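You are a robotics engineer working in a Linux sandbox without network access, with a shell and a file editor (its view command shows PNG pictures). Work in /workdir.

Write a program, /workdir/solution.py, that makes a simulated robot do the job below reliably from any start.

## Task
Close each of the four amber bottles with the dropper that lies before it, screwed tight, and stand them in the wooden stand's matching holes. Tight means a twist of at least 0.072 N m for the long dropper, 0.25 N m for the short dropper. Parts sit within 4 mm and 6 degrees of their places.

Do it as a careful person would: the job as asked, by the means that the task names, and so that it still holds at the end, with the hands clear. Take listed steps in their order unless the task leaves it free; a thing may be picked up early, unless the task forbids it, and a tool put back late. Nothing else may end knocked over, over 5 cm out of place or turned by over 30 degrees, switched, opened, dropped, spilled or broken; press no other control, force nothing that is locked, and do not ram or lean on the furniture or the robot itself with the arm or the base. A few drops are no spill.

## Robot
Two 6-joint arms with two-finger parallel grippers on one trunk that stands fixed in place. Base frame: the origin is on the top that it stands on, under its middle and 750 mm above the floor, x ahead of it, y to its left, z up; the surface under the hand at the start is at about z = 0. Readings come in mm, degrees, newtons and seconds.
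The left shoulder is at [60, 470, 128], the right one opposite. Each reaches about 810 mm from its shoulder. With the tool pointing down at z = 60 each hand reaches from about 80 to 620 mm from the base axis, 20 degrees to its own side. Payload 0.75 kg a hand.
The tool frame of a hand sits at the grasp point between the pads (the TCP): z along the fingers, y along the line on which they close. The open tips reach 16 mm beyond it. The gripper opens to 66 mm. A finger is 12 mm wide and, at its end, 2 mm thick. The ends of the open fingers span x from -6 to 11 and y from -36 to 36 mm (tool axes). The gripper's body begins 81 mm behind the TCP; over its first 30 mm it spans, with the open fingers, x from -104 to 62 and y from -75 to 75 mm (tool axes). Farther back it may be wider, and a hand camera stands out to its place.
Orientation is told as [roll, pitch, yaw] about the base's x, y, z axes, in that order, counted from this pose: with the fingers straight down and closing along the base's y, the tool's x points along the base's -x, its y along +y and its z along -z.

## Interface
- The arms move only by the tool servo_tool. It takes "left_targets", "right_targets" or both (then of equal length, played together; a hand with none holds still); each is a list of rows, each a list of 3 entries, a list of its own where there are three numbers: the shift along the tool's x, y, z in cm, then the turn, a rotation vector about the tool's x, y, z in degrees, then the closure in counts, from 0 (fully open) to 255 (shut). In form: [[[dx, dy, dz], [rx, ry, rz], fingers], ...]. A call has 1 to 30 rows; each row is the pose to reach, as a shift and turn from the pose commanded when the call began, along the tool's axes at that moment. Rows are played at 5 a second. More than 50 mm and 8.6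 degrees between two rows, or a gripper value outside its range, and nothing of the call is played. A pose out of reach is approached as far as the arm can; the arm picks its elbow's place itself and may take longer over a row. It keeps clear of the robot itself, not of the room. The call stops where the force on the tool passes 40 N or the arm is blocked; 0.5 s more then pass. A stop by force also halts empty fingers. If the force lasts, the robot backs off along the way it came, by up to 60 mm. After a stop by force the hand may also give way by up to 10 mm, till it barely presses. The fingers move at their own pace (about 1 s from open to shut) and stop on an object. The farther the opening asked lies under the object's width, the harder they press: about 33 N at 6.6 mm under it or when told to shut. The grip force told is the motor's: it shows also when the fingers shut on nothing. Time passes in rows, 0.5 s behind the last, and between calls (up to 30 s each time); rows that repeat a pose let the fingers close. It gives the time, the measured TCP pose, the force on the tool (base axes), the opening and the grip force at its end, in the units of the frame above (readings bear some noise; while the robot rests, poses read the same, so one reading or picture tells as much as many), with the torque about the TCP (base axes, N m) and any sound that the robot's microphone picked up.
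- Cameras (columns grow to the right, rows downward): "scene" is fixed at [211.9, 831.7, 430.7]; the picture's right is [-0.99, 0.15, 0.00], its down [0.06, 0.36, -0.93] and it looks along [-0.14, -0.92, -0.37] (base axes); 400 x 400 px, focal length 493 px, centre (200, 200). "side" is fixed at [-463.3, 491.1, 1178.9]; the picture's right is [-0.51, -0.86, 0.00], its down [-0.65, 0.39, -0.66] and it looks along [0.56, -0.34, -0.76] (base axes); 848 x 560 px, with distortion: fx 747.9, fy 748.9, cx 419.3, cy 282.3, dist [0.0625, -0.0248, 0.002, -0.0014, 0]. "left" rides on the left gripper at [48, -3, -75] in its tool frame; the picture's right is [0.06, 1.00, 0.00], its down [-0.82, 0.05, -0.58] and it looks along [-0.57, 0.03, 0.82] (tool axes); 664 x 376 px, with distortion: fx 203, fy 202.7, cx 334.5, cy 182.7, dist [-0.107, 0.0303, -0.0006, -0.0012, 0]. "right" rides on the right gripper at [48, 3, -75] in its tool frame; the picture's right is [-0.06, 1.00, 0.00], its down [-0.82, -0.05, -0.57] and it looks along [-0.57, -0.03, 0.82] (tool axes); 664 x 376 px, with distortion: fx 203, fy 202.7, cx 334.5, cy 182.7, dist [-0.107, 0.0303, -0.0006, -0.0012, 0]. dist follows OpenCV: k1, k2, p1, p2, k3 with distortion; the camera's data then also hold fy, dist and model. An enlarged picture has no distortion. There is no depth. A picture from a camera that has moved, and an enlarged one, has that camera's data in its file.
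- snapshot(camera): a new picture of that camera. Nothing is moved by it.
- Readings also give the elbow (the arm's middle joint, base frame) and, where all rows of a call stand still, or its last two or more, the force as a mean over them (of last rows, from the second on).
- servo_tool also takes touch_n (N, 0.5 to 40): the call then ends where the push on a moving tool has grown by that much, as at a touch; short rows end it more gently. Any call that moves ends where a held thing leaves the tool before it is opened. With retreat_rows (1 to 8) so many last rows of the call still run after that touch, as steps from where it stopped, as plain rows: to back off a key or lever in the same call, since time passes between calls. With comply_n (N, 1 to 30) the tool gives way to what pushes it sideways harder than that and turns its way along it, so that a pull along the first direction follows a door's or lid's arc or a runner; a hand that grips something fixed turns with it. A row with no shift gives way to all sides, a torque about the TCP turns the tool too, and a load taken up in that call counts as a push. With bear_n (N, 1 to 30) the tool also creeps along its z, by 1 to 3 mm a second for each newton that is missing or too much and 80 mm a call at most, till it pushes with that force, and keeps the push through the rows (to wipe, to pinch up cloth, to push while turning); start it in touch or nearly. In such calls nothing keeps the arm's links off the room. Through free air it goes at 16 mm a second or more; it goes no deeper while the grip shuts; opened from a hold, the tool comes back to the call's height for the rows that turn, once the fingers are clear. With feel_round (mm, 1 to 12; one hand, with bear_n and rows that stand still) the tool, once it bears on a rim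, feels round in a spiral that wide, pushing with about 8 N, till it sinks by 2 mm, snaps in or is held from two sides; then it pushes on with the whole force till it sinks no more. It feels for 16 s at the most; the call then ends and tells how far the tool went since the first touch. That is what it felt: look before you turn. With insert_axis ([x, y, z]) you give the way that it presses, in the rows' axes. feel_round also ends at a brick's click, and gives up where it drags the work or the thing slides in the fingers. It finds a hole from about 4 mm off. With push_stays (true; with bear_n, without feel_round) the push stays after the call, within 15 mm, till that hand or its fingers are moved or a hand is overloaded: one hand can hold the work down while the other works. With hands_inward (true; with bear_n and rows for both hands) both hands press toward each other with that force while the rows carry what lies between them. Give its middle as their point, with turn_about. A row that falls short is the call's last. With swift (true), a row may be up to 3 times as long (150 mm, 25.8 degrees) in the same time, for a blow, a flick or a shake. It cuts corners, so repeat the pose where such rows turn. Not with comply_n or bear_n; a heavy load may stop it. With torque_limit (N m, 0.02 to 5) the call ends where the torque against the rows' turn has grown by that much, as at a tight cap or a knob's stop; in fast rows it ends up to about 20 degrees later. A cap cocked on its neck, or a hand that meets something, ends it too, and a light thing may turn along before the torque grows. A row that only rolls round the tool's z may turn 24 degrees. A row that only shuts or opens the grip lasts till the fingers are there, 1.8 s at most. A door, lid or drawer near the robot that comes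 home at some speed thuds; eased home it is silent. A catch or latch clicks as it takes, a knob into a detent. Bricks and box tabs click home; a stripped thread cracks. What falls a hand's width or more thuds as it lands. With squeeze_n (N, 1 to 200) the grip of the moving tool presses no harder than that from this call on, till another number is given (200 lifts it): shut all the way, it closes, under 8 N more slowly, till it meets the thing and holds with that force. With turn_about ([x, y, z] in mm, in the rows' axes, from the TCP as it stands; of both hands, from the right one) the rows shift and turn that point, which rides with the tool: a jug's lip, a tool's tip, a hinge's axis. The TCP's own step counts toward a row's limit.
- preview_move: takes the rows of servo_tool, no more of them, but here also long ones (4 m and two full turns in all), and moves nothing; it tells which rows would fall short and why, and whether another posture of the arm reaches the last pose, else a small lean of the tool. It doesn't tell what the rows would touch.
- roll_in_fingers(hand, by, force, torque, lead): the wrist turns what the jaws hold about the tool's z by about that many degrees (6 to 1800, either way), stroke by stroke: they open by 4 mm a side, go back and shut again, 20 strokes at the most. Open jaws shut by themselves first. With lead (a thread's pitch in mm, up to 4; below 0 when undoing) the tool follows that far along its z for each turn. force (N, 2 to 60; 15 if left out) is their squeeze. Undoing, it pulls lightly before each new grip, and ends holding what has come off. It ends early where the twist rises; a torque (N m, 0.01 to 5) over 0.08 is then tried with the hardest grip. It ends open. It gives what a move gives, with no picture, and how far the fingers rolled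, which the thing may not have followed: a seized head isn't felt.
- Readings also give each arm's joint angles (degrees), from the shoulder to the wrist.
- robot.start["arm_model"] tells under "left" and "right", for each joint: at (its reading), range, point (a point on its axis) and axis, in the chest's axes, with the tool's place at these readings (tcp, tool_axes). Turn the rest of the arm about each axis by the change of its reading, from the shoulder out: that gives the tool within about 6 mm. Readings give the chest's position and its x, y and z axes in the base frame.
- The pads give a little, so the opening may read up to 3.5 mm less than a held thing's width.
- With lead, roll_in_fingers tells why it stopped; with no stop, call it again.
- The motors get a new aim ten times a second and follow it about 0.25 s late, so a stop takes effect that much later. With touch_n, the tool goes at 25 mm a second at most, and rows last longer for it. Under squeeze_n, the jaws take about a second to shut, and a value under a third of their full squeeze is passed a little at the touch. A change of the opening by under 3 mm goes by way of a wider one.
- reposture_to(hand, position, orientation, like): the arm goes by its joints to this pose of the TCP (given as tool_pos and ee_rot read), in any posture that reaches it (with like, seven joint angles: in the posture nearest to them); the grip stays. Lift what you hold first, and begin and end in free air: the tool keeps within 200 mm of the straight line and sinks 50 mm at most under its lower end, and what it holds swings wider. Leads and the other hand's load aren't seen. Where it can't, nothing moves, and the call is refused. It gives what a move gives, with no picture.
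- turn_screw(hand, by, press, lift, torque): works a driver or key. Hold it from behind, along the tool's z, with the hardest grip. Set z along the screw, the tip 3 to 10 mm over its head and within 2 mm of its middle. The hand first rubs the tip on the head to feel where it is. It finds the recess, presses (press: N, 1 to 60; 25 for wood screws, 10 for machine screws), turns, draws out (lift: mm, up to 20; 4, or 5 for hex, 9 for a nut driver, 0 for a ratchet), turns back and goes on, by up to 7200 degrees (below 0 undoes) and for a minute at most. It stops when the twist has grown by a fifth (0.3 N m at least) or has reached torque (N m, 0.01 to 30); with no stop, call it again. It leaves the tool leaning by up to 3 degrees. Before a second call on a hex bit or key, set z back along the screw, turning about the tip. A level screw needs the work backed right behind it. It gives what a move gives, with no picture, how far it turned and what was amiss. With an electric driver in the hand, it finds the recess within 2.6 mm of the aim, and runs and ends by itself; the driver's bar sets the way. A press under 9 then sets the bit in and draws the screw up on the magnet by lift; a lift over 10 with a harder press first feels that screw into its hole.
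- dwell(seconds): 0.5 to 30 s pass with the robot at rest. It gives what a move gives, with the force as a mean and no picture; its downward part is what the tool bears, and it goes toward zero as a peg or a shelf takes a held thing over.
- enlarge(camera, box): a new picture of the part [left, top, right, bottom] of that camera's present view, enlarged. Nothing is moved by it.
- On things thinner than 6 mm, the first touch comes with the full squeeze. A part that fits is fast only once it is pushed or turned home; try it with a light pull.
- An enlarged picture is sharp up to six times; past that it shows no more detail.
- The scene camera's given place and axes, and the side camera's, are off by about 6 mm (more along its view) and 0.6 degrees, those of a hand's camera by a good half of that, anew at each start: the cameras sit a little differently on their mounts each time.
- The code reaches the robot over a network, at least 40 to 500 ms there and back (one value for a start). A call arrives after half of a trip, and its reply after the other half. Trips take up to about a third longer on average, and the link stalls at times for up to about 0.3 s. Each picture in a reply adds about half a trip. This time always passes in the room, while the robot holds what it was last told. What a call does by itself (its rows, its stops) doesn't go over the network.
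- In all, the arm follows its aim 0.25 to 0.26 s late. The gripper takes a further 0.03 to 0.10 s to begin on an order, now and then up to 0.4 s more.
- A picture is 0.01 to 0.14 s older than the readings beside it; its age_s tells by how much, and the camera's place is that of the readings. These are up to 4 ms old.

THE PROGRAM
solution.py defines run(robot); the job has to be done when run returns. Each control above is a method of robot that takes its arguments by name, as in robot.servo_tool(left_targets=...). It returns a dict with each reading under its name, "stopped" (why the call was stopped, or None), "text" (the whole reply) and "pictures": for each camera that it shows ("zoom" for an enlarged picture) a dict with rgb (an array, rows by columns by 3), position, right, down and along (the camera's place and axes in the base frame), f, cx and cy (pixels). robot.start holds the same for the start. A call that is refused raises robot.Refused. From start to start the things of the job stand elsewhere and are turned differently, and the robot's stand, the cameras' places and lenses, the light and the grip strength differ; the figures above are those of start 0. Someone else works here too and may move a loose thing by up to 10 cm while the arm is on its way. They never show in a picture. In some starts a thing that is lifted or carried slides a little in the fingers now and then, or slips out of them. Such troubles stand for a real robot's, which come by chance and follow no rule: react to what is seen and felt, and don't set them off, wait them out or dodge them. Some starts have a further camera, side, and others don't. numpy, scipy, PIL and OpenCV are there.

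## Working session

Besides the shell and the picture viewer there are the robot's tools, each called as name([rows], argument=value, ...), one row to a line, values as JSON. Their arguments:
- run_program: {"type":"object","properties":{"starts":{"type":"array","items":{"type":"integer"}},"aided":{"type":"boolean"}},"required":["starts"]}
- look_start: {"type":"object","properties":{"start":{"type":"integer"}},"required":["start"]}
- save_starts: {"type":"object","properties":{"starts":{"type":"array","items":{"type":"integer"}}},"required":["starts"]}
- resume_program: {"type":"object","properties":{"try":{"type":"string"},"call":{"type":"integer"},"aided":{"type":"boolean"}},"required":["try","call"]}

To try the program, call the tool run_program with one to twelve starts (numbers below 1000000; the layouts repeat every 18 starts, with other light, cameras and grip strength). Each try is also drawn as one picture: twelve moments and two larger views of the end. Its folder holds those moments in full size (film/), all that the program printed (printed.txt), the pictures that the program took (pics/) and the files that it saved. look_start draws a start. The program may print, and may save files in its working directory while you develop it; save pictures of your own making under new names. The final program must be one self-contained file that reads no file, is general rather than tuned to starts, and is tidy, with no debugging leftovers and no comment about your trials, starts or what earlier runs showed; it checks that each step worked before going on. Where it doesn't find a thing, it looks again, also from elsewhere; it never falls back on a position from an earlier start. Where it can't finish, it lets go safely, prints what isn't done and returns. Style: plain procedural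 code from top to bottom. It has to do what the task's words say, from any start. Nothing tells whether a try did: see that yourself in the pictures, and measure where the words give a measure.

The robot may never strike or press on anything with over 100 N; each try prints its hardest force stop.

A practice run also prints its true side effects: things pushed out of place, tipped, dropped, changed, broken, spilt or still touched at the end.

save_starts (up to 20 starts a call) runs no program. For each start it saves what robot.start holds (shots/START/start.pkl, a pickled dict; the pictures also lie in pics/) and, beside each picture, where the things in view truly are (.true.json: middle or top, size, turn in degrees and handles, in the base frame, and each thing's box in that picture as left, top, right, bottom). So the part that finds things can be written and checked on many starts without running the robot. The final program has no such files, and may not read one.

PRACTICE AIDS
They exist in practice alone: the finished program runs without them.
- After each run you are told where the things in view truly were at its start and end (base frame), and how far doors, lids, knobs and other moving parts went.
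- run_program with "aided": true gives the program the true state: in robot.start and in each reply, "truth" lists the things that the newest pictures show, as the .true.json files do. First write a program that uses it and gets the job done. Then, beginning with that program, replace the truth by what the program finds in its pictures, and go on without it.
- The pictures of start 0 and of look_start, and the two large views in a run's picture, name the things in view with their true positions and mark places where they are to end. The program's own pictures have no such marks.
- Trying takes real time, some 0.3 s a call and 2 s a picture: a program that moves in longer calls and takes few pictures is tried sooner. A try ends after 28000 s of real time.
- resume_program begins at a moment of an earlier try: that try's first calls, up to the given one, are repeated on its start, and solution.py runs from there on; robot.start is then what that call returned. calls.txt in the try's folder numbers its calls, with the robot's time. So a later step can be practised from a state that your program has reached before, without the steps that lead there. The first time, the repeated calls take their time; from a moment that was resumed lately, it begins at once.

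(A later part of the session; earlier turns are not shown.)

run_program(starts=[0,4,16], aided=true)

```text
start 0: the program ran to its end; ended at 447 s after 216 calls; force stops 3, the hardest at 53 N; side effects: bottle large is still touched; bottle large/cap is still touched; picture: runs/008_start0/film.png
truly, at the start (base frame, mm): large dropper bottle middle [65.0, 204.0, 56.0], turned -177.0 degrees; slim dropper bottle middle [284.0, 280.0, 29.0], turned -142.0 degrees; squat dropper bottle middle [217.0, 357.0, 28.0], turned -135.0 degrees; squat dropper bottle middle [132.0, 9.0, 28.0], turned 111.0 degrees; long dropper middle [172.0, 251.0, 8.0], turned -80.0 degrees; short dropper middle [193.0, 118.0, 10.0], turned -137.0 degrees; short dropper middle [294.0, 105.0, 10.0], turned -108.0 degrees; short dropper middle [183.0, -111.0, 10.0], turned -111.0 degrees; oil pump middle [512.0, -520.0, 183.0], slid to -0.0 (shut 0.0, open 15.0); jojoba pump bottle middle [525.0, -520.0, 80.0], turned -90.0 degrees; small beaker middle [350.0, -550.0, 34.0], turned -60.0 degrees; wooden bottle stand middle [350.0, -360.0, 12.0], turned -90.0 degrees; small funnel middle [448.0, -653.0, 25.0], turned -50.0 degrees; glass stirring rod middle [215.0, -500.0, 3.0], turned -82.0 degrees; perfume cap middle [463.0, 184.0, 159.0], turned -82.0 degrees; large beaker middle [540.0, -685.0, 48.0], turned 110.0 degrees
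truly, at the end (base frame, mm): large dropper bottle middle [251.0, 49.0, 129.0], turned -153.0 degrees; slim dropper bottle middle [284.0, 280.0, 29.0], turned -142.0 degrees; squat dropper bottle middle [217.0, 357.0, 28.0], turned -135.0 degrees; squat dropper bottle middle [132.0, 9.0, 28.0], turned 111.0 degrees; long dropper middle [250.0, 49.0, 147.0], turned 3.0 degrees; short dropper middle [193.0, 118.0, 10.0], turned -137.0 degrees; short dropper middle [294.0, 105.0, 10.0], turned -108.0 degrees; short dropper middle [183.0, -111.0, 10.0], turned -111.0 degrees; deodorant cap middle [459.0, 8.0, 100.0], turned -94.0 degrees; roll-on deodorant middle [459.0, 8.0, 57.0], turned -94.0 degrees; perfume cap middle [463.0, 184.0, 159.0], turned -82.0 degrees; perfume bottle middle [463.0, 184.0, 111.0], turned -82.0 degrees; organiser lid middle [493.0, 168.0, 121.0], turned to -0.0 degrees (shut 0.0, open 67.0); organiser top drawer middle [496.0, 169.0, 80.0], slid to 0.0 (shut 0.0, open 140.0); organiser bottom drawer middle [495.0, 169.0, 23.0], slid to 0.0 (shut 0.0, open 140.0); make-up organiser middle [504.0, 168.0, 129.0], turned -90.0 degrees
truly, parts that move: oil pump slides from 0 (shut) to 15 (open) mm: -0 at the start, -0 to -0 on the way, -0 at the end; organiser lid turns from 0 (shut) to 67 (open) degrees: -0 at the start, -0 to -0 on the way, -0 at the end; swivel mirror turns from 0 (shut) to 180 (open) degrees: 124.1 at the start, 124.1 to 124.1 on the way, 124.1 at the end; organiser top drawer slides from 0 (shut) to 140 (open) mm: 0 at the start, 0 to 0 on the way, 0 at the end; organiser bottom drawer slides from 0 (shut) to 140 (open) mm: 0 at the start, 0 to 0 on the way, 0 at the end
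Traceback (most recent call last):
  File "solution.py", line 1224, in run
    try: _run0(p)
         ~~~~~^^^
  File "solution.py", line 1153, in run
    screw(worker, holder)
    ~~~~~^^^^^^^^^^^^^^^^
  File "solution.py", line 1086, in screw
    check_grip(worker)
    ~~~~~~~~~~^^^^^^^^
  File "solution.py", line 885, in check_grip
    raise Trouble(f'the {arm.name} hand lost the {lost.kind}')
<run_path>.Trouble: the left hand lost the large

start 4: the program ran to its end; ended at 325 s after 178 calls; force stops 4, the hardest at 62 N; side effects: none; picture: runs/008_start4/film.png
truly, at the start (base frame, mm): large dropper bottle middle [179.0, 351.0, 56.0], turned 41.0 degrees; slim dropper bottle middle [189.0, 127.0, 29.0], turned -69.0 degrees; squat dropper bottle middle [203.0, -61.0, 28.0], turned -29.0 degrees; squat dropper bottle middle [293.0, -106.0, 28.0], turned -40.0 degrees; long dropper middle [134.0, 300.0, 8.0], turned -135.0 degrees; short dropper middle [281.0, 212.0, 10.0], turned -112.0 degrees; short dropper middle [270.0, 108.0, 10.0], turned -113.0 degrees; short dropper middle [376.0, -92.0, 10.0], turned -87.0 degrees; perfume cap middle [463.0, 184.0, 159.0], turned -82.0 degrees; perfume bottle middle [463.0, 184.0, 111.0], turned -82.0 degrees; deodorant cap middle [459.0, 8.0, 100.0], turned -94.0 degrees; organiser lid middle [493.0, 168.0, 121.0], turned to -0.0 degrees (shut 0.0, open 67.0); swivel mirror middle [546.0, 169.0, 239.0], turned to 124.1 degrees (shut 0.0, open 180.0); organiser top drawer middle [496.0, 169.0, 80.0], slid to 0.0 (shut 0.0, open 140.0); roll-on deodorant middle [459.0, 8.0, 57.0], turned -94.0 degrees; make-up organiser middle [505.0, 168.0, 129.0], turned -90.0 degrees
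truly, at the end (base frame, mm): large dropper bottle middle [280.0, -2.0, 56.0], turned 171.0 degrees; slim dropper bottle middle [189.0, 127.0, 29.0], turned -69.0 degrees; squat dropper bottle middle [203.0, -61.0, 28.0], turned -29.0 degrees; squat dropper bottle middle [293.0, -106.0, 28.0], turned -40.0 degrees; long dropper middle [280.0, -2.0, 75.0], turned 32.0 degrees; short dropper middle [281.0, 212.0, 10.0], turned -112.0 degrees; short dropper middle [270.0, 108.0, 10.0], turned -113.0 degrees; short dropper middle [376.0, -92.0, 10.0], turned -87.0 degrees; deodorant cap middle [459.0, 8.0, 100.0], turned -94.0 degrees; roll-on deodorant middle [459.0, 8.0, 57.0], turned -94.0 degrees; perfume cap middle [463.0, 184.0, 159.0], turned -82.0 degrees; perfume bottle middle [463.0, 184.0, 111.0], turned -82.0 degrees; organiser lid middle [493.0, 168.0, 121.0], turned to -0.0 degrees (shut 0.0, open 67.0); organiser top drawer middle [496.0, 169.0, 80.0], slid to 0.0 (shut 0.0, open 140.0); organiser bottom drawer middle [495.0, 169.0, 23.0], slid to 0.0 (shut 0.0, open 140.0); make-up organiser middle [505.0, 168.0, 129.0], turned -90.0 degrees
truly, parts that move: organiser lid turns from 0 (shut) to 67 (open) degrees: -0 at the start, -0 to -0 on the way, -0 at the end; swivel mirror turns from 0 (shut) to 180 (open) degrees: 124.1 at the start, 124.1 to 124.1 on the way, 124.1 at the end; organiser top drawer slides from 0 (shut) to 140 (open) mm: 0 at the start, 0 to 0 on the way, 0 at the end; oil pump slides from 0 (shut) to 15 (open) mm: -0 at the start, -0 to -0 on the way, -0 at the end; organiser bottom drawer slides from 0 (shut) to 140 (open) mm: 0 at the start, 0 to 0 on the way, 0 at the end
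Traceback (most recent call last):
  File "solution.py", line 1224, in run
    try: _run0(p)
         ~~~~~^^^
  File "solution.py", line 1158, in run
    pick(right, bottle)
    ~~~~^^^^^^^^^^^^^^^
  File "solution.py", line 901, in pick
    raise Trouble('not seen')
<run_path>.Trouble: not seen

start 16: the program ran to its end; ended at 290 s after 164 calls; force stops 3, the hardest at 51 N; side effects: bottle large is still touched; picture: runs/008_start16/film.png
truly, at the start (base frame, mm): large dropper bottle middle [198.0, 280.0, 56.0], turned -141.0 degrees; slim dropper bottle middle [297.0, 55.0, 29.0], turned -173.0 degrees; squat dropper bottle middle [303.0, -120.0, 28.0], turned -140.0 degrees; squat dropper bottle middle [110.0, 38.0, 28.0], turned 25.0 degrees; long dropper middle [235.0, 379.0, 8.0], turned -74.0 degrees; short dropper middle [392.0, 241.0, 10.0], turned -128.0 degrees; short dropper middle [198.0, 48.0, 10.0], turned -86.0 degrees; short dropper middle [250.0, -22.0, 10.0], turned -74.0 degrees; deodorant cap middle [509.0, 58.0, 100.0], turned -94.0 degrees; roll-on deodorant middle [509.0, 58.0, 57.0], turned -94.0 degrees; perfume cap middle [513.0, 234.0, 159.0], turned -82.0 degrees; perfume bottle middle [513.0, 234.0, 111.0], turned -82.0 degrees; organiser lid middle [543.0, 218.0, 121.0], turned to -0.0 degrees (shut 0.0, open 67.0); swivel mirror middle [596.0, 219.0, 239.0], turned to 124.1 degrees (shut 0.0, open 180.0); wooden bottle stand middle [400.0, -310.0, 12.0], turned -90.0 degrees; organiser top drawer middle [546.0, 219.0, 80.0], slid to 0.0 (shut 0.0, open 140.0)
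truly, at the end (base frame, mm): large dropper bottle middle [255.0, 49.0, 132.0], turned -153.0 degrees; slim dropper bottle middle [297.0, 55.0, 29.0], turned -173.0 degrees; squat dropper bottle middle [303.0, -120.0, 28.0], turned -140.0 degrees; squat dropper bottle middle [110.0, 38.0, 28.0], turned 25.0 degrees; long dropper middle [255.0, 48.0, 153.0], turned -96.0 degrees; short dropper middle [392.0, 241.0, 10.0], turned -128.0 degrees; short dropper middle [198.0, 48.0, 10.0], turned -86.0 degrees; short dropper middle [250.0, -22.0, 10.0], turned -74.0 degrees; deodorant cap middle [509.0, 58.0, 100.0], turned -94.0 degrees; roll-on deodorant middle [509.0, 58.0, 57.0], turned -94.0 degrees; perfume cap middle [513.0, 234.0, 159.0], turned -82.0 degrees; perfume bottle middle [513.0, 234.0, 111.0], turned -82.0 degrees; organiser lid middle [543.0, 218.0, 121.0], turned to -0.0 degrees (shut 0.0, open 67.0); organiser top drawer middle [546.0, 219.0, 80.0], slid to 0.0 (shut 0.0, open 140.0); organiser bottom drawer middle [545.0, 219.0, 23.0], slid to 0.0 (shut 0.0, open 140.0); make-up organiser middle [555.0, 218.0, 129.0], turned -90.0 degrees
truly, parts that move: organiser lid turns from 0 (shut) to 67 (open) degrees: -0 at the start, -0 to -0 on the way, -0 at the end; swivel mirror turns from 0 (shut) to 180 (open) degrees: 124.1 at the start, 124.1 to 124.1 on the way, 124.1 at the end; organiser top drawer slides from 0 (shut) to 140 (open) mm: 0 at the start, 0 to 0 on the way, 0 at the end; oil pump slides from 0 (shut) to 15 (open) mm: -0 at the start, -0 to -0 on the way, -0 at the end; organiser bottom drawer slides from 0 (shut) to 140 (open) mm: 0 at the start, 0 to 0 on the way, 0 at the end
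Traceback (most recent call last):
  File "solution.py", line 1224, in run
    try: _run0(p)
         ~~~~~^^^
  File "solution.py", line 1153, in run
    screw(worker, holder)
    ~~~~~^^^^^^^^^^^^^^^^
  File "solution.py", line 1086, in screw
    check_grip(worker)
    ~~~~~~~~~~^^^^^^^^
  File "solution.py", line 885, in check_grip
    raise Trouble(f'the {arm.name} hand lost the {lost.kind}')
<run_path>.Trouble: the left hand lost the large
```

```bash
cd /workdir; ls; ls runs; ls runs/008_start0; wc -l src/*.py; cat dev/build.sh
```

```text
__pycache__
dev
pics
runs
shots
solution.py
src
start0
002_start1
003_start0
004_start0
004_start11
004_start9
005_start10
005_start14
006_start0
006_start10
006_start16
007_start1
007_start10
007_start14
007_start17
007_start3
007_start7
008_start0
008_start16
008_start4
calls.txt
dbg.txt
film
film.png
fits.pkl
log.pkl
pics
printed.txt
solution.py
  183 src/p1.py
  393 src/p2.py
  189 src/p3.py
  186 src/p4.py
  209 src/p5.py
 1160 total
#!/bin/bash
# build.sh [extra.py] ; RESUME="('run',n)" for resume ; FINAL=1 for the clean program
cd /workdir
if [ -n "$FINAL" ]; then cat src/p[0-9].py | grep -v '^ *dbg(' > solution.py; else
{ cat src/p[0-9].py $1; echo "_RESUME = ${RESUME:-None}"; cat dev/wrap.py; } > solution.py; fi
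python3 -m py_compile solution.py
```

```bash
cd /workdir; cat src/p1.py src/p2.py
```

```text
"""Closes four dropper bottles and stands them in their wooden stand.

Two hands cannot both reach a small bottle on the table, so each one is closed in the air: the
worker hand gives it to the holder hand, fetches the dropper, sets it in and screws it tight.
Poses are 4x4 matrices in the base frame; lengths are in mm and angles in degrees.
"""
from types import SimpleNamespace

import cv2
import numpy as np
from numpy.linalg import inv, norm
from scipy.ndimage import gaussian_filter1d, map_coordinates
from scipy.optimize import least_squares
from scipy.spatial.transform import Rotation

X, Y, Z = np.eye(3)
DOWN = np.diag([-1.0, 1.0, -1.0])

# The arm. Joints: waist, shoulder, elbow, forearm roll, wrist, hand roll.
UPPER_ARM, FOREARM, HAND = 305.9, 300.0, 199.7
LOWEST = np.array([-170, -85, 12, -168, 20, -170])
HIGHEST = np.array([170, 76, 150, 168, 122, 170])
SLACK = np.array([0.1, 0.5, 0.35, 0.11, 0.11, 0.14])  # how far friction keeps a joint behind its aim
OPEN, TIPS = 66.0, 16.0

world = SimpleNamespace()


class Trouble(Exception):
    """A step did not work."""


# ---------------------------------------------------------------- geometry

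def unit(vectors):
    return vectors / (norm(vectors, axis=-1, keepdims=True) + 1e-12)


def turn(vector):
    return cv2.Rodrigues(np.radians(np.array(vector, float)))[0]


def turn_of(axes):
    return Rotation.from_matrix(axes).as_rotvec(degrees=True)


def frame(place, axes=np.eye(3)):
    pose = np.eye(4)
    pose[:3, :3], pose[:3, 3] = axes, place
    return pose


def carry(pose, points):
    return np.asarray(points) @ pose[:3, :3].T + pose[:3, 3]


def raised(pose, height):
    return frame(height * Z) @ pose


def bearing(vector):
    return np.degrees(np.arctan2(vector[1], vector[0]))


def angle_between(a, b):
    return np.degrees(np.arctan2(norm(np.cross(a, b)), a @ b))


def pointing(azimuth, pitch=90, roll=0):
    """Tool axes that point along an azimuth, `pitch` below the horizontal."""
    return turn(azimuth * Z) @ turn((90 + pitch) * Y) @ turn(roll * Z)


def forward(arm, q):
    """The TCP's pose at joint angles q."""
    waist, forearm = turn(q[0] * Z), turn((q[1] + q[2]) * Y)
    wrist = arm.shoulder + waist @ (UPPER_ARM * turn(q[1] * Y)[:, 2] + FOREARM * forearm[:, 2])
    axes = waist @ forearm @ turn(q[3] * Z) @ turn(q[4] * Y) @ turn(q[5] * Z)
    return frame(wrist + HAND * axes[:, 2], axes)


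def joints_for(arm, pose):
    """The joint angles of a pose, with the elbow up and the wrist bent forward."""
    wrist = pose[:3, 3] - HAND * pose[:3, 2] - arm.shoulder
    cosine = (wrist @ wrist - UPPER_ARM ** 2 - FOREARM ** 2) / (2 * UPPER_ARM * FOREARM)
    elbow = np.arccos(np.clip(cosine, -1, 1))
    shoulder = (np.arctan2(norm(wrist[:2]), wrist[2])
                - np.arctan2(FOREARM * np.sin(elbow), UPPER_ARM + FOREARM * np.cos(elbow)))
    rest = (turn(bearing(wrist) * Z) @ turn(np.degrees(shoulder + elbow) * Y)).T @ pose[:3, :3]
    return np.array([bearing(wrist), np.degrees(shoulder), np.degrees(elbow), bearing(rest[:, 2]),
                     angle_between(rest[:, 2], Z), bearing([-rest[2, 0], rest[2, 1]])])


def within_reach(arm, pose, margin=0):
    q = joints_for(arm, pose) - arm.offset
    return bool(np.all((q > LOWEST + margin) & (q < HIGHEST - margin)))


# ---------------------------------------------------------------- moving

def note(reply):
    """Keeps the readings of a reply."""
    for arm in world.arms:
        axes = Rotation.from_euler('xyz', reply[arm.name + '_ee_rot'], degrees=True).as_matrix()
        arm.read = joints_for(arm, frame(reply[arm.name + '_tool_pos'], axes @ DOWN))
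        arm.width = reply[arm.name + '_gripper_width']
    return reply


def tool(arm):
    """Where the TCP truly is: the readings, corrected by the calibration."""
    return forward(arm, arm.read + arm.offset)


def steps_between(a, b, stride):
    shift, swivel = norm(b[:3, 3] - a[:3, 3]), norm(turn_of(a[:3, :3].T @ b[:3, :3]))
    return int(max(shift / stride, swivel / 7.5)) + 1


def play(arm, path, rest=2, **options):
    """Leads the arm through a list of joint angles, aiming each joint ahead by its slack."""
    while path:
        q, side = arm.read, arm.side
        aim = q + SLACK * side
        back, rows = inv(forward(arm, aim)), []
        while path and len(rows) < 22:
            goal, path = path[0] - arm.offset, path[1:]
            side = np.clip(side + (goal - q) / 0.04, -1, 1)
            q, last, aim = goal, aim, goal + SLACK * side
            count = steps_between(forward(arm, last), forward(arm, aim), 45)
            for between in np.linspace(last, aim, count + 1)[1:]:
                step = back @ forward(arm, between)
                rows.append([(step[:3, 3] / 10).tolist(), turn_of(step[:3, :3]).tolist(), arm.grip])
        rows += rows[-1:] * (0 if path else rest)
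        reply = note(world.robot.servo_tool(**{arm.name + '_targets': rows}, **options))
        arm.side = side
        if reply['stopped']:
            arm.side = np.zeros(6)
            return False
    return True


def glide(arm, pose, stride=30, **options):
    """Moves the TCP along a straight line. False if the move was stopped."""
    start = tool(arm)
    shift, swivel = pose[:3, 3] - start[:3, 3], turn_of(pose[:3, :3] @ start[:3, :3].T)
    parts = np.linspace(0, 1, steps_between(start, pose, stride) + 1)[1:]
    poses = [frame(start[:3, 3] + part * shift, turn(part * swivel) @ start[:3, :3]) for part in parts]
    return play(arm, [joints_for(arm, between) for between in poses], **options)


def joint_path(arm, start, end):
    count = 1
    while True:
        path = list(np.linspace(start, end, count + 1))
        poses = [forward(arm, q) for q in path]
        if all(steps_between(a, b, 36) == 1 for a, b in zip(poses, poses[1:])):
            return path[1:]
        count += 1 + count // 8


def swing(arm, *poses):
    """Moves through free air joint by joint, by way of the given poses."""
    stops = [arm.read + arm.offset] + [joints_for(arm, pose) for pose in poses]
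    play(arm, [q for a, b in zip(stops, stops[1:]) for q in joint_path(arm, a, b)])
    if norm(tool(arm)[:3, 3] - poses[-1][:3, 3]) > 20:
        raise Trouble(f'the {arm.name} arm was held up on its way')


def settle(arm, pose, tolerance=0.8):
    """Works off what friction has left of a move in free air."""
    for _ in range(5):
        error = inv(tool(arm)) @ pose
        if norm(error[:3, 3]) < tolerance and norm(turn_of(error[:3, :3])) < 0.6 * tolerance:
            return
        glide(arm, pose)


def fingers(arm, opening, squeeze=200):
    """Sets the fingers' opening; 0 shuts them on what is between them."""
    arm.grip = int(round(255 * (1 - opening / OPEN)))
    rows = [[[0, 0, 0], [0, 0, 0], arm.grip]] * 2
    note(world.robot.servo_tool(**{arm.name + '_targets': rows}, squeeze_n=squeeze))


# ---------------------------------------------------------------- shapes

def bottle_outline(radius, height, heel, shoulder_height, shoulder_width):
    """Radius over height of a dropper bottle, from its foot to its lip."""
    arc = np.radians(np.linspace(0, 90, 5))
    foot = np.c_[radius - heel + heel * np.sin(arc), heel - heel * np.cos(arc)]
    shoulder = np.c_[radius - shoulder_width + shoulder_width * np.cos(arc),
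                     height - 18.5 - shoulder_height + shoulder_height * np.sin(arc)]
    neck = np.array([[9.8, -16.5], [9.8, -14.5], [8.2, -13.5], [8.2, -0.6], [7.6, 0], [0, 0]])
    return np.vstack([[0, 0], foot, shoulder, neck + [0, height]])


# A shape's z is its axis. A bottle starts at its foot, a dropper's cap at the collar's open end.
SHAPES = {
    'large': bottle_outline(21, 111, 3, 12, 12.5),
    'slim': bottle_outline(12.4, 58, 2.5, 4.5, 4),
    'squat': bottle_outline(14, 56.5, 2.5, 6, 5.5),
    'cap': np.array([[0, 0], [9.9, 0], [10.4, 0.7], [10.4, 16.5], [9.6, 17.6], [7.8, 17.7], [7.6, 19.5],
                     [5.3, 20.3], [5.3, 27], [6.2, 34], [6.2, 37.5], [5.3, 40], [3, 41.3], [0, 41.6]]),
}
COLLAR = 17.5
STEM_RADIUS, SHORT_STEM, LONG_STEM = 3.1, 34.5, 87.5
# The stand, from the middle of its underside: its half sizes and height, and its holes along x.
STAND = np.array([107, 32, 24])
HOLES = [('large', 75.5, 22.05), ('slim', 23.2, 13.3), ('squat', -27, 15.15), ('squat', -77, 15.15)]
HOLE_FLOOR = 6


def height_of(kind):
    return SHAPES[kind][-1, 1]


def radius_of(kind):
    return SHAPES[kind][:, 0].max()


def contour(kind, eye):
    """Points and normals of a shape's outer contour as seen from `eye`, all in the shape's frame."""
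    r, z = SHAPES[kind].T
    length = np.hypot(np.diff(r), np.diff(z))
    out, up = np.diff(z) / length, -np.diff(r) / length
    away, rows = norm(eye[:2]) + 1e-6, []
    for i in range(len(length)):
        cosine = (out[i] * r[i] - up[i] * (eye[2] - z[i])) / (out[i] * away + 1e-9)
        if abs(cosine) < 1:
            count = int(length[i]) + 1
            for part in (np.arange(count) + 0.5) / count:
                rows += [[r[i] + part * (r[i + 1] - r[i]), z[i] + part * (z[i + 1] - z[i]),
                          sign * np.arccos(cosine), out[i], up[i]] for sign in (-1, 1)]
        if i and out[i - 1] * up[i] > up[i - 1] * out[i]:
            for angle in np.linspace(-np.pi, np.pi, int(6.3 * r[i]) + 4, endpoint=False):
                a, b = (out[k] * (away * np.cos(angle) - r[i]) + up[k] * (eye[2] - z[i]) for k in (i - 1, i))
                if a * b < 0:
                    part = a / (a - b)
                    rows.append([r[i], z[i], angle, out[i - 1] + part * (out[i] - out[i - 1]),
                                 up[i - 1] + part * (up[i] - up[i - 1])])
    radius, height, angle, outward, upward = np.array(rows).T
    angle = angle + np.arctan2(eye[1], eye[0])
    points = np.c_[radius * np.cos(angle), radius * np.sin(angle), height]
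    normals = unit(np.c_[outward * np.cos(angle), outward * np.sin(angle), upward])
    rays = ((points + 0.3 * normals)[:, None]
            + unit(points - eye)[:, None] * np.linspace(-z[-1], z[-1], 161)[:, None])
    free = np.all(norm(rays[..., :2], axis=2) >= np.interp(rays[..., 2], z, r, 0, 0), axis=1)
    return points[free], normals[free]


# ---------------------------------------------------------------- pictures

WIDE = [70, 0, 594, 296]
FINGERTIPS = [215, 85, 455, 220]
# How a thing shows from afar: the height of its patch's middle, and the patch's least and greatest area.
PATCHES = {'cap': (8, 300, 1050), 'small': (25, 420, 1750), 'large': (55, 1750, 6500)}


def camera_frame(picture):
    axes = np.array([picture['right'], picture['down'], picture['along']]).T
    return frame(picture['position'], Rotation.from_matrix(axes).as_matrix())


def look(arm, box):
    """An enlarged picture from a hand's camera, with its brightness and its amber tint."""
    picture = world.robot.enlarge(camera=arm.name, box=[float(edge) for edge in box])['pictures']['zoom']
    arm.read = joints_for(arm, camera_frame(picture) @ inv(arm.told_mount))
    rgb = cv2.GaussianBlur(picture['rgb'].astype(np.float32), (0, 0), 0.7)
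    total = rgb.sum(axis=2) + 30
    return SimpleNamespace(arm=arm, read=arm.read, pose=tool(arm) @ arm.mount, f=picture['f'],
                           centre=np.array([picture['cx'], picture['cy']]) - 0.5, bright=rgb.mean(axis=2),
                           amber=(rgb[..., 0] - rgb[..., 2]) / total, red=(rgb[..., 0] - rgb[..., 1]) / total)


def look_at(arm, points, margin):
    """A picture enlarged so that it just holds the points and `margin` mm round them."""
    local = carry(inv(tool(arm) @ arm.mount), points)
    local = np.vstack([local + margin * way for way in (X, -X, Y, -Y)])
    local[:, 2] = np.maximum(local[:, 2], 0.4 * norm(local[:, :2], axis=1))
    spots = cv2.projectPoints(local, np.zeros(3), np.zeros(3), arm.lens, arm.distortion)[0][:, 0]
    half = np.maximum(np.ptp(spots, axis=0) / 2, 32)
    middle = np.clip((spots.min(axis=0) + spots.max(axis=0)) / 2, 0, arm.size)
    return look(arm, np.r_[np.maximum(middle - half, 0), np.minimum(middle + half, arm.size)])


def pixels(view, points):
    local = carry(inv(view.pose), points)
    return local[..., :2] / np.maximum(local[..., 2:], 1) * view.f + view.centre


def on_level(view, spot, height):
    """The point at a given height that a pixel shows."""
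    ray = view.pose[:3, :3] @ np.r_[(spot - view.centre) / view.f, 1]
    return view.pose[:3, 3] + ray * (height - view.pose[2, 3]) / min(ray[2], -1e-6)


def sample(image, spots):
    return map_coordinates(image, [spots[..., 1], spots[..., 0]], order=1, mode='nearest')


def in_picture(view, spots, border=3):
    return np.all((spots > border) & (spots < np.array(view.bright.shape[::-1]) - 1 - border), axis=-1)


def cover(view, kind):
    """How much each pixel looks like a cap or like a bottle: about 1 on it and 0 beside it."""
    tint = view.amber - view.arm.table_amber
    if kind == 'cap':
        return np.clip(1.25 - view.bright / (0.6 * view.arm.table_bright), 0, 1) * np.clip(2.5 - tint / 0.06, 0, 1)
    return np.clip(tint / 0.13, 0, 1) * np.clip(view.bright / (0.15 * view.arm.table_bright) - 1, 0, 1)


def wooden(view):
    """Which pixels are redder than amber glass."""
    tint = view.amber - view.arm.table_amber
    return (tint > 0.08) & (view.red - view.arm.table_red > 0.44 * tint)


def find_edges(image, spots, normals, reach):
    """How far along each normal the image falls most clearly, and by how much."""
    steps = np.arange(-reach - 4, reach + 4.1, 0.5)
    values = sample(image, spots[:, None] + normals[:, None] * steps[:, None])
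    fall, steps = values[:, :-14] - values[:, 14:], steps[7:-7]
    slope = np.maximum(-np.gradient(values, axis=1)[:, 7:-7], 0)
    merit = fall * np.sqrt(gaussian_filter1d(slope, 1.5, axis=1)) * np.exp(-0.2 * (steps / reach) ** 2)
    best = merit.argmax(axis=1)
    weights = slope ** 2 * (np.abs(steps - steps[best][:, None]) <= 2) + 1e-12
    return (weights * steps).sum(axis=1) / weights.sum(axis=1), fall[np.arange(len(best)), best]


def robust_fit(misses, spread, start, scale):
    """The parameters that make `misses` small, ignoring outliers; `spread` is their prior about 0."""
    x = np.array(start, float)
    for width in (4, 4, 2, 2, 2):
        miss = misses(x) / scale
        slopes = np.array([misses(x + step) / scale - miss for step in 0.01 * np.eye(len(x))]).T / 0.01
        weighted = slopes.T / (1 + (miss / width) ** 2) / 9
        x -= np.linalg.solve(weighted @ slopes + np.diag(spread ** -2.0), weighted @ miss + x / spread ** 2)
    return x


def silhouette(view, kind, pose, scale):
    angles = np.linspace(0, 2 * np.pi, 24, endpoint=False)
    rings = [pixels(view, carry(pose, np.c_[r * np.cos(angles), r * np.sin(angles), np.full(24, z)]))
             for r, z in SHAPES[kind]]
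    mask = np.zeros(np.round(np.array(view.bright.shape) * scale).astype(int), np.float32)
    for a, b in zip(rings, rings[1:]):
        corners = np.clip(np.vstack([a, b]) * scale * 8, -1e5, 1e5).astype(np.int32)
        cv2.fillConvexPoly(mask, cv2.convexHull(corners), 1.0, shift=3)
    return mask


def slide_onto(view, kind, pose, span):
    """The shift, up to `span` mm, that lays a shape best over its likeness in the picture; its score."""
    depth = carry(inv(view.pose) @ pose, height_of(kind) / 2 * Z)[2]
    pad = int(span * view.f / max(depth, 30) / 4) + 1
    image = cv2.resize(cover(view, kind), None, fx=0.25, fy=0.25, interpolation=cv2.INTER_AREA) - 0.5
    mask = silhouette(view, kind, pose, 0.25)
    scores = cv2.matchTemplate(np.pad(image.astype(np.float32), pad),
                               2 * mask - cv2.dilate(mask, np.ones((7, 7))), cv2.TM_CCORR)
    _, score, _, spot = cv2.minMaxLoc(scores)
    return view.pose[:3, :2] @ (np.array(spot) - pad) * 4 * depth / view.f, score


def fit_shape(view, kind, guess, spread, pivot=None, span=0):
    """Lays a shape's contour on the picture. Gives its pose and the share of the contour that fits.

    `spread` tells how far the guess may be off: along the shape's x, y and z at the height
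    `pivot` on its axis, and in its tilt about x and y.
    """
    pivot = (height_of(kind) / 2 if pivot is None else pivot) * Z
    spread, image = np.r_[spread, 0.4], cover(view, kind)

    def placed(x):
        return guess @ frame(pivot + x[:3], turn([x[3], x[4], 0])) @ frame(-pivot)

    x = np.zeros(6)
    if span:
        x[:3] = guess[:3, :3].T @ slide_onto(view, kind, guess, span)[0]
    for reach in (24, 16, 10, 6, 4, 3):
        pose = placed(x)
        points, normals = contour(kind, (inv(pose) @ view.pose)[:3, 3])
        spots = pixels(view, carry(pose, points - x[5] * normals))
        ways = unit((normals @ pose[:3, :3].T @ view.pose[:3, :3])[:, :2])
        offsets, falls = find_edges(image, spots, ways, reach)
        edges = spots + ways * offsets[:, None]
        seen = (falls > 0.3) & in_picture(view, edges)
        if kind != 'cap':
            seen &= sample(view.bright, edges + 4 * ways) > 0.35 * view.arm.table_bright

        def misses(x):
            return ((pixels(view, carry(placed(x), points - x[5] * normals)) - edges) * ways).sum(axis=1)[seen]

        x = robust_fit(misses, spread, x, max(0.7, reach / 6))
    distance = norm(placed(x)[:3, 3] - view.pose[:3, 3])
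    return placed(x), np.sum(np.abs(misses(x)) < max(1.5, 0.45 * view.f / distance)) / len(points)


def stem_contrast(view, cap, start, end):
    """How clearly a glass stem shows along a lying cap's axis between two distances from its collar."""
    along, across = np.meshgrid(np.arange(start, end, 0.5), np.arange(-12, 12, 0.2), indexing='ij')
    best = 0
    for swerve in np.radians(np.arange(-3, 3.1, 0.5)):
        spots = pixels(view, carry(cap, np.stack([0 * along, across + swerve * along, -along], axis=-1)))
        strip = np.log(sample(view.bright, spots) + 5)
        detail = np.median(gaussian_filter1d(strip, 1) - gaussian_filter1d(strip, 8), axis=0)
        best = max(best, np.std(detail[np.abs(across[0]) < STEM_RADIUS + 1.5]))
    return best


def place_stand(view, around):
    """The stand's rough pose in a picture, by its lit top with the dark holes in it."""
    grid = np.mgrid[-260:260:2, -260:260:2].transpose(2, 1, 0) + around[:2]
    spots = pixels(view, np.dstack([grid, np.full(grid.shape[:2], STAND[2])]))
    wood, bright = (sample(wooden(view) * 1.0, spots) > 0.5) & in_picture(view, spots), sample(view.bright, spots)
    if wood.sum() < 700:
        return None
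    top = (wood & (bright > 0.65 * np.percentile(bright[wood], 75))).astype(np.float32)
    best = (0, None)
    for azimuth in range(0, 360, 4):
        x, y = (np.mgrid[-124:125:2, -124:125:2].transpose(2, 1, 0) @ turn(azimuth * Z)[:2, :2]).transpose(2, 0, 1)
        beyond = np.maximum(np.abs(x) - STAND[0], np.abs(y) - STAND[1])
        template = np.where(beyond < 0, 1, np.where(beyond < 12, -0.5, 0))
        for _, place, radius in HOLES:
            template[np.hypot(x - place, y) < radius] = -1
        _, score, _, (i, k) = cv2.minMaxLoc(cv2.matchTemplate(top, template.astype(np.float32), cv2.TM_CCORR))
        if score > best[0]:
            best = score, frame(np.r_[grid[k + 62, i + 62], 0], turn(azimuth * Z))
    return best[1]


def fit_stand(view, guess):
    """Lays the stand's contour and hole rims on the picture. Gives its pose and the length that fits."""
    corners = np.array([[x, y, z] for x in (-1, 1) for y in (-1, 1) for z in (0, 1)]) * STAND
    hull = corners[cv2.convexHull(pixels(view, carry(guess, corners)).astype(np.float32), returnPoints=False)[:, 0]]
    sides = [np.linspace(a, b, int(norm(b - a) / 2))[1:-1] for a, b in zip(hull, np.roll(hull, -1, axis=0))]
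    rims = [np.c_[place + radius * np.cos(angles), radius * np.sin(angles), np.full(len(angles), STAND[2] - 1.5)]
            for _, place, radius in HOLES for angles in [np.arange(0, 2 * np.pi, 1 / radius)]]
    points = np.vstack(sides + rims)
    ahead = points + 0.01 * np.vstack([np.gradient(line, axis=0) for line in sides + rims])
    inside = np.vstack([np.tile(STAND[2] / 2 * Z, (len(line), 1)) for line in sides]
                       + [np.tile(line.mean(axis=0), (len(line), 1)) for line in rims])
    is_rim = np.arange(len(points)) >= sum(len(line) for line in sides)
    tint = np.clip((view.red - view.arm.table_red) / 0.14, 0, 1)

    def placed(x):
        return frame(x[:3]) @ guess @ frame(np.zeros(3), turn(x[3] * Z))

    x = np.zeros(4)
    for reach in (24, 16, 10, 6, 4, 3):
        spots = pixels(view, carry(placed(x), points))
        ways = unit(pixels(view, carry(placed(x), ahead)) - spots) @ [[0, 1], [-1, 0]]
        ways *= np.sign((ways * (spots - pixels(view, carry(placed(x), inside)))).sum(axis=1))[:, None]
        offsets, falls = np.where(is_rim, find_edges(-np.log(view.bright + 8), spots, ways, reach),
                                  find_edges(tint, spots, ways, reach))
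        edges = spots + ways * offsets[:, None]
        seen = (falls > 0.3) & in_picture(view, edges)

        def misses(x):
            return ((pixels(view, carry(placed(x), points)) - edges) * ways).sum(axis=1)[seen]

        x = robust_fit(misses, np.array([8, 8, 2.5, 4]), x, max(0.7, reach / 6))
    return placed(x), np.sum(np.abs(misses(x)) < 2)


def blobs(view):
    """Amber and black patches on the table that could be bottles or caps."""
    found = []
    for kind in ('squat', 'cap'):
        count, labels = cv2.connectedComponents((cover(view, kind) > 0.5).astype(np.uint8))
        for label in range(1, count):
            rows, columns = np.nonzero(labels == label)
            spots = np.c_[columns, rows]
            local = carry(inv(view.pose), on_level(view, spots.mean(axis=0), 20))
            area = len(rows) * local[2] ** 3 / norm(local) / view.f ** 2
            family = 'cap' if kind == 'cap' else 'large' if area > 1750 else 'small'
            level, least, most = PATCHES[family]
            place = on_level(view, spots.mean(axis=0), level)
            if (len(rows) > 20 and least < area < most and norm(local) < 700 and in_picture(view, spots, 0).all()
                    and -30 < place[0] < 540 and -280 < place[1] < 640
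                    and (kind == 'cap' or np.mean(wooden(view)[rows, columns]) < 0.5)):
                found.append(SimpleNamespace(family=family, view=view, spot=spots.mean(axis=0), place=place))
    return found


# ---------------------------------------------------------------- calibration

def finger_edges(width):
    """Points on the fingertips' contour in the tool frame, and the contour's direction at each."""
    points, ways = [], []
    for side in (-1, 1):
        y = side * width / 2
        for a, b in (([4.65, y, TIPS], [-4.65, y, TIPS]), ([-4.65, y, TIPS], [-8.1, y, TIPS - 20]),
                     ([7.1, y + side * 11.3, TIPS - 14], [4.65, y + side * 3.8, TIPS])):
            points += list(np.linspace(a, b, 14)[1:-1])
            ways += [side * np.subtract(b, a)] * 12
    return np.array(points), np.array(ways)


def locate_camera(arm, views):
    """Finds where the camera sits on the hand from pictures of the open fingertips."""
    points, ways = finger_edges(arm.width)

    def mount(x):
        return frame(x[:3] + TIPS * Z, turn(x[3:])) @ frame(-TIPS * Z)

    x = np.zeros(6)
    for view in views:
        view.pose = arm.told_mount
    for reach in (30, 20, 12, 8, 5, 3):
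        found = []
        for view in views:
            spots = pixels(view, carry(inv(mount(x)), points))
            normals = unit(pixels(view, carry(inv(mount(x)), points + 0.01 * ways)) - spots) @ [[0, 1], [-1, 0]]
            offsets, falls = find_edges(-np.log(view.bright + 8), spots, normals, reach)
            seen = (falls > 0.15) & in_picture(view, spots)
            found.append((view, spots + normals * offsets[:, None], normals, seen))

        def misses(x):
            return np.concatenate([((pixels(view, carry(inv(mount(x)), points)) - edges) * normals).sum(axis=1)[seen]
                                   for view, edges, normals, seen in found])

        x = robust_fit(misses, np.array([6, 6, 6, 0.4, 0.4, 0.4]), x, max(0.5, reach / 8))
    dbg('fingers', x, np.sum(np.abs(misses(x)) < 1.5) / len(points) / len(views))
    if np.sum(np.abs(misses(x)) < 1.5) < 0.4 * len(points) * len(views):
        raise Trouble(f'the {arm.name} camera does not show its fingertips clearly')
    arm.mount = arm.rough_mount = mount(x) @ arm.told_mount


def match(found, marks):
    """Adds each patch to the mark that it shows, allowing for a common shift, or makes it a new mark."""
    def pairs(shift):
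        near = sorted((norm((blob.place + shift - mark.place)[:2]), i, k) for i, blob in enumerate(found)
                      for k, mark in enumerate(marks) if blob.family == mark.family)
        chosen = {}
        for gap, i, k in near:
            if gap < 32 and i not in chosen and all(k != other for other, _ in chosen.values()):
                chosen[i] = k, gap
        return chosen

    shifts = [np.zeros(3)] + [mark.place - blob.place for blob in found for mark in marks
                              if blob.family == mark.family and norm((mark.place - blob.place)[:2]) < 90]
    best = pairs(max(shifts, key=lambda shift: sum(1 - gap / 50 for _, gap in pairs(shift).values())
                     - norm(shift[:2]) / 100))
    for i, blob in enumerate(found):
        if i in best:
            marks[best[i][0]].blobs.append(blob)
        else:
            marks.append(SimpleNamespace(family=blob.family, place=blob.place, blobs=[blob]))


def adjust(marks):
    """Fits the joints' offsets, the cameras' mounts and the marks' places to all sightings."""
    spread = np.tile([1.5, 1.2, 1.2, 3, 2, 4, 0.6, 0.6, 0.6, 0.4, 0.4, 0.4], 2)
    views = list({id(blob.view): blob.view for mark in marks for blob in mark.blobs}.values())
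    levels = np.array([PATCHES[mark.family][0] for mark in marks])

    def errors(x):
        for arm, part in zip(world.arms, x[:24].reshape(2, 12)):
            arm.fitted, arm.offset = part, part[:6]
            arm.mount = frame(part[6:9] + TIPS * Z, turn(part[9:])) @ frame(-TIPS * Z) @ arm.rough_mount
        for view in views:
            view.pose = forward(view.arm, view.read + view.arm.offset) @ view.arm.mount
        misses = []
        for mark, place in zip(marks, x[24:].reshape(-1, 3)):
            mark.place = place
            for blob in mark.blobs:
                distance = norm(place - blob.view.pose[:3, 3])
                miss = (pixels(blob.view, place) - blob.spot) * distance / blob.view.f
                miss /= (1 + distance / 400) * (4 if mark.family == 'large' else 1)
                misses.append(miss / (1 + miss @ miss / 6) ** 0.35)
        return np.r_[np.ravel(misses), x[:24] / spread, (x[26::3] - levels) / 1.5]

    start = np.r_[world.arms[0].fitted, world.arms[1].fitted, np.ravel([mark.place for mark in marks])]
    errors(least_squares(errors, start, max_nfev=8).x)
```

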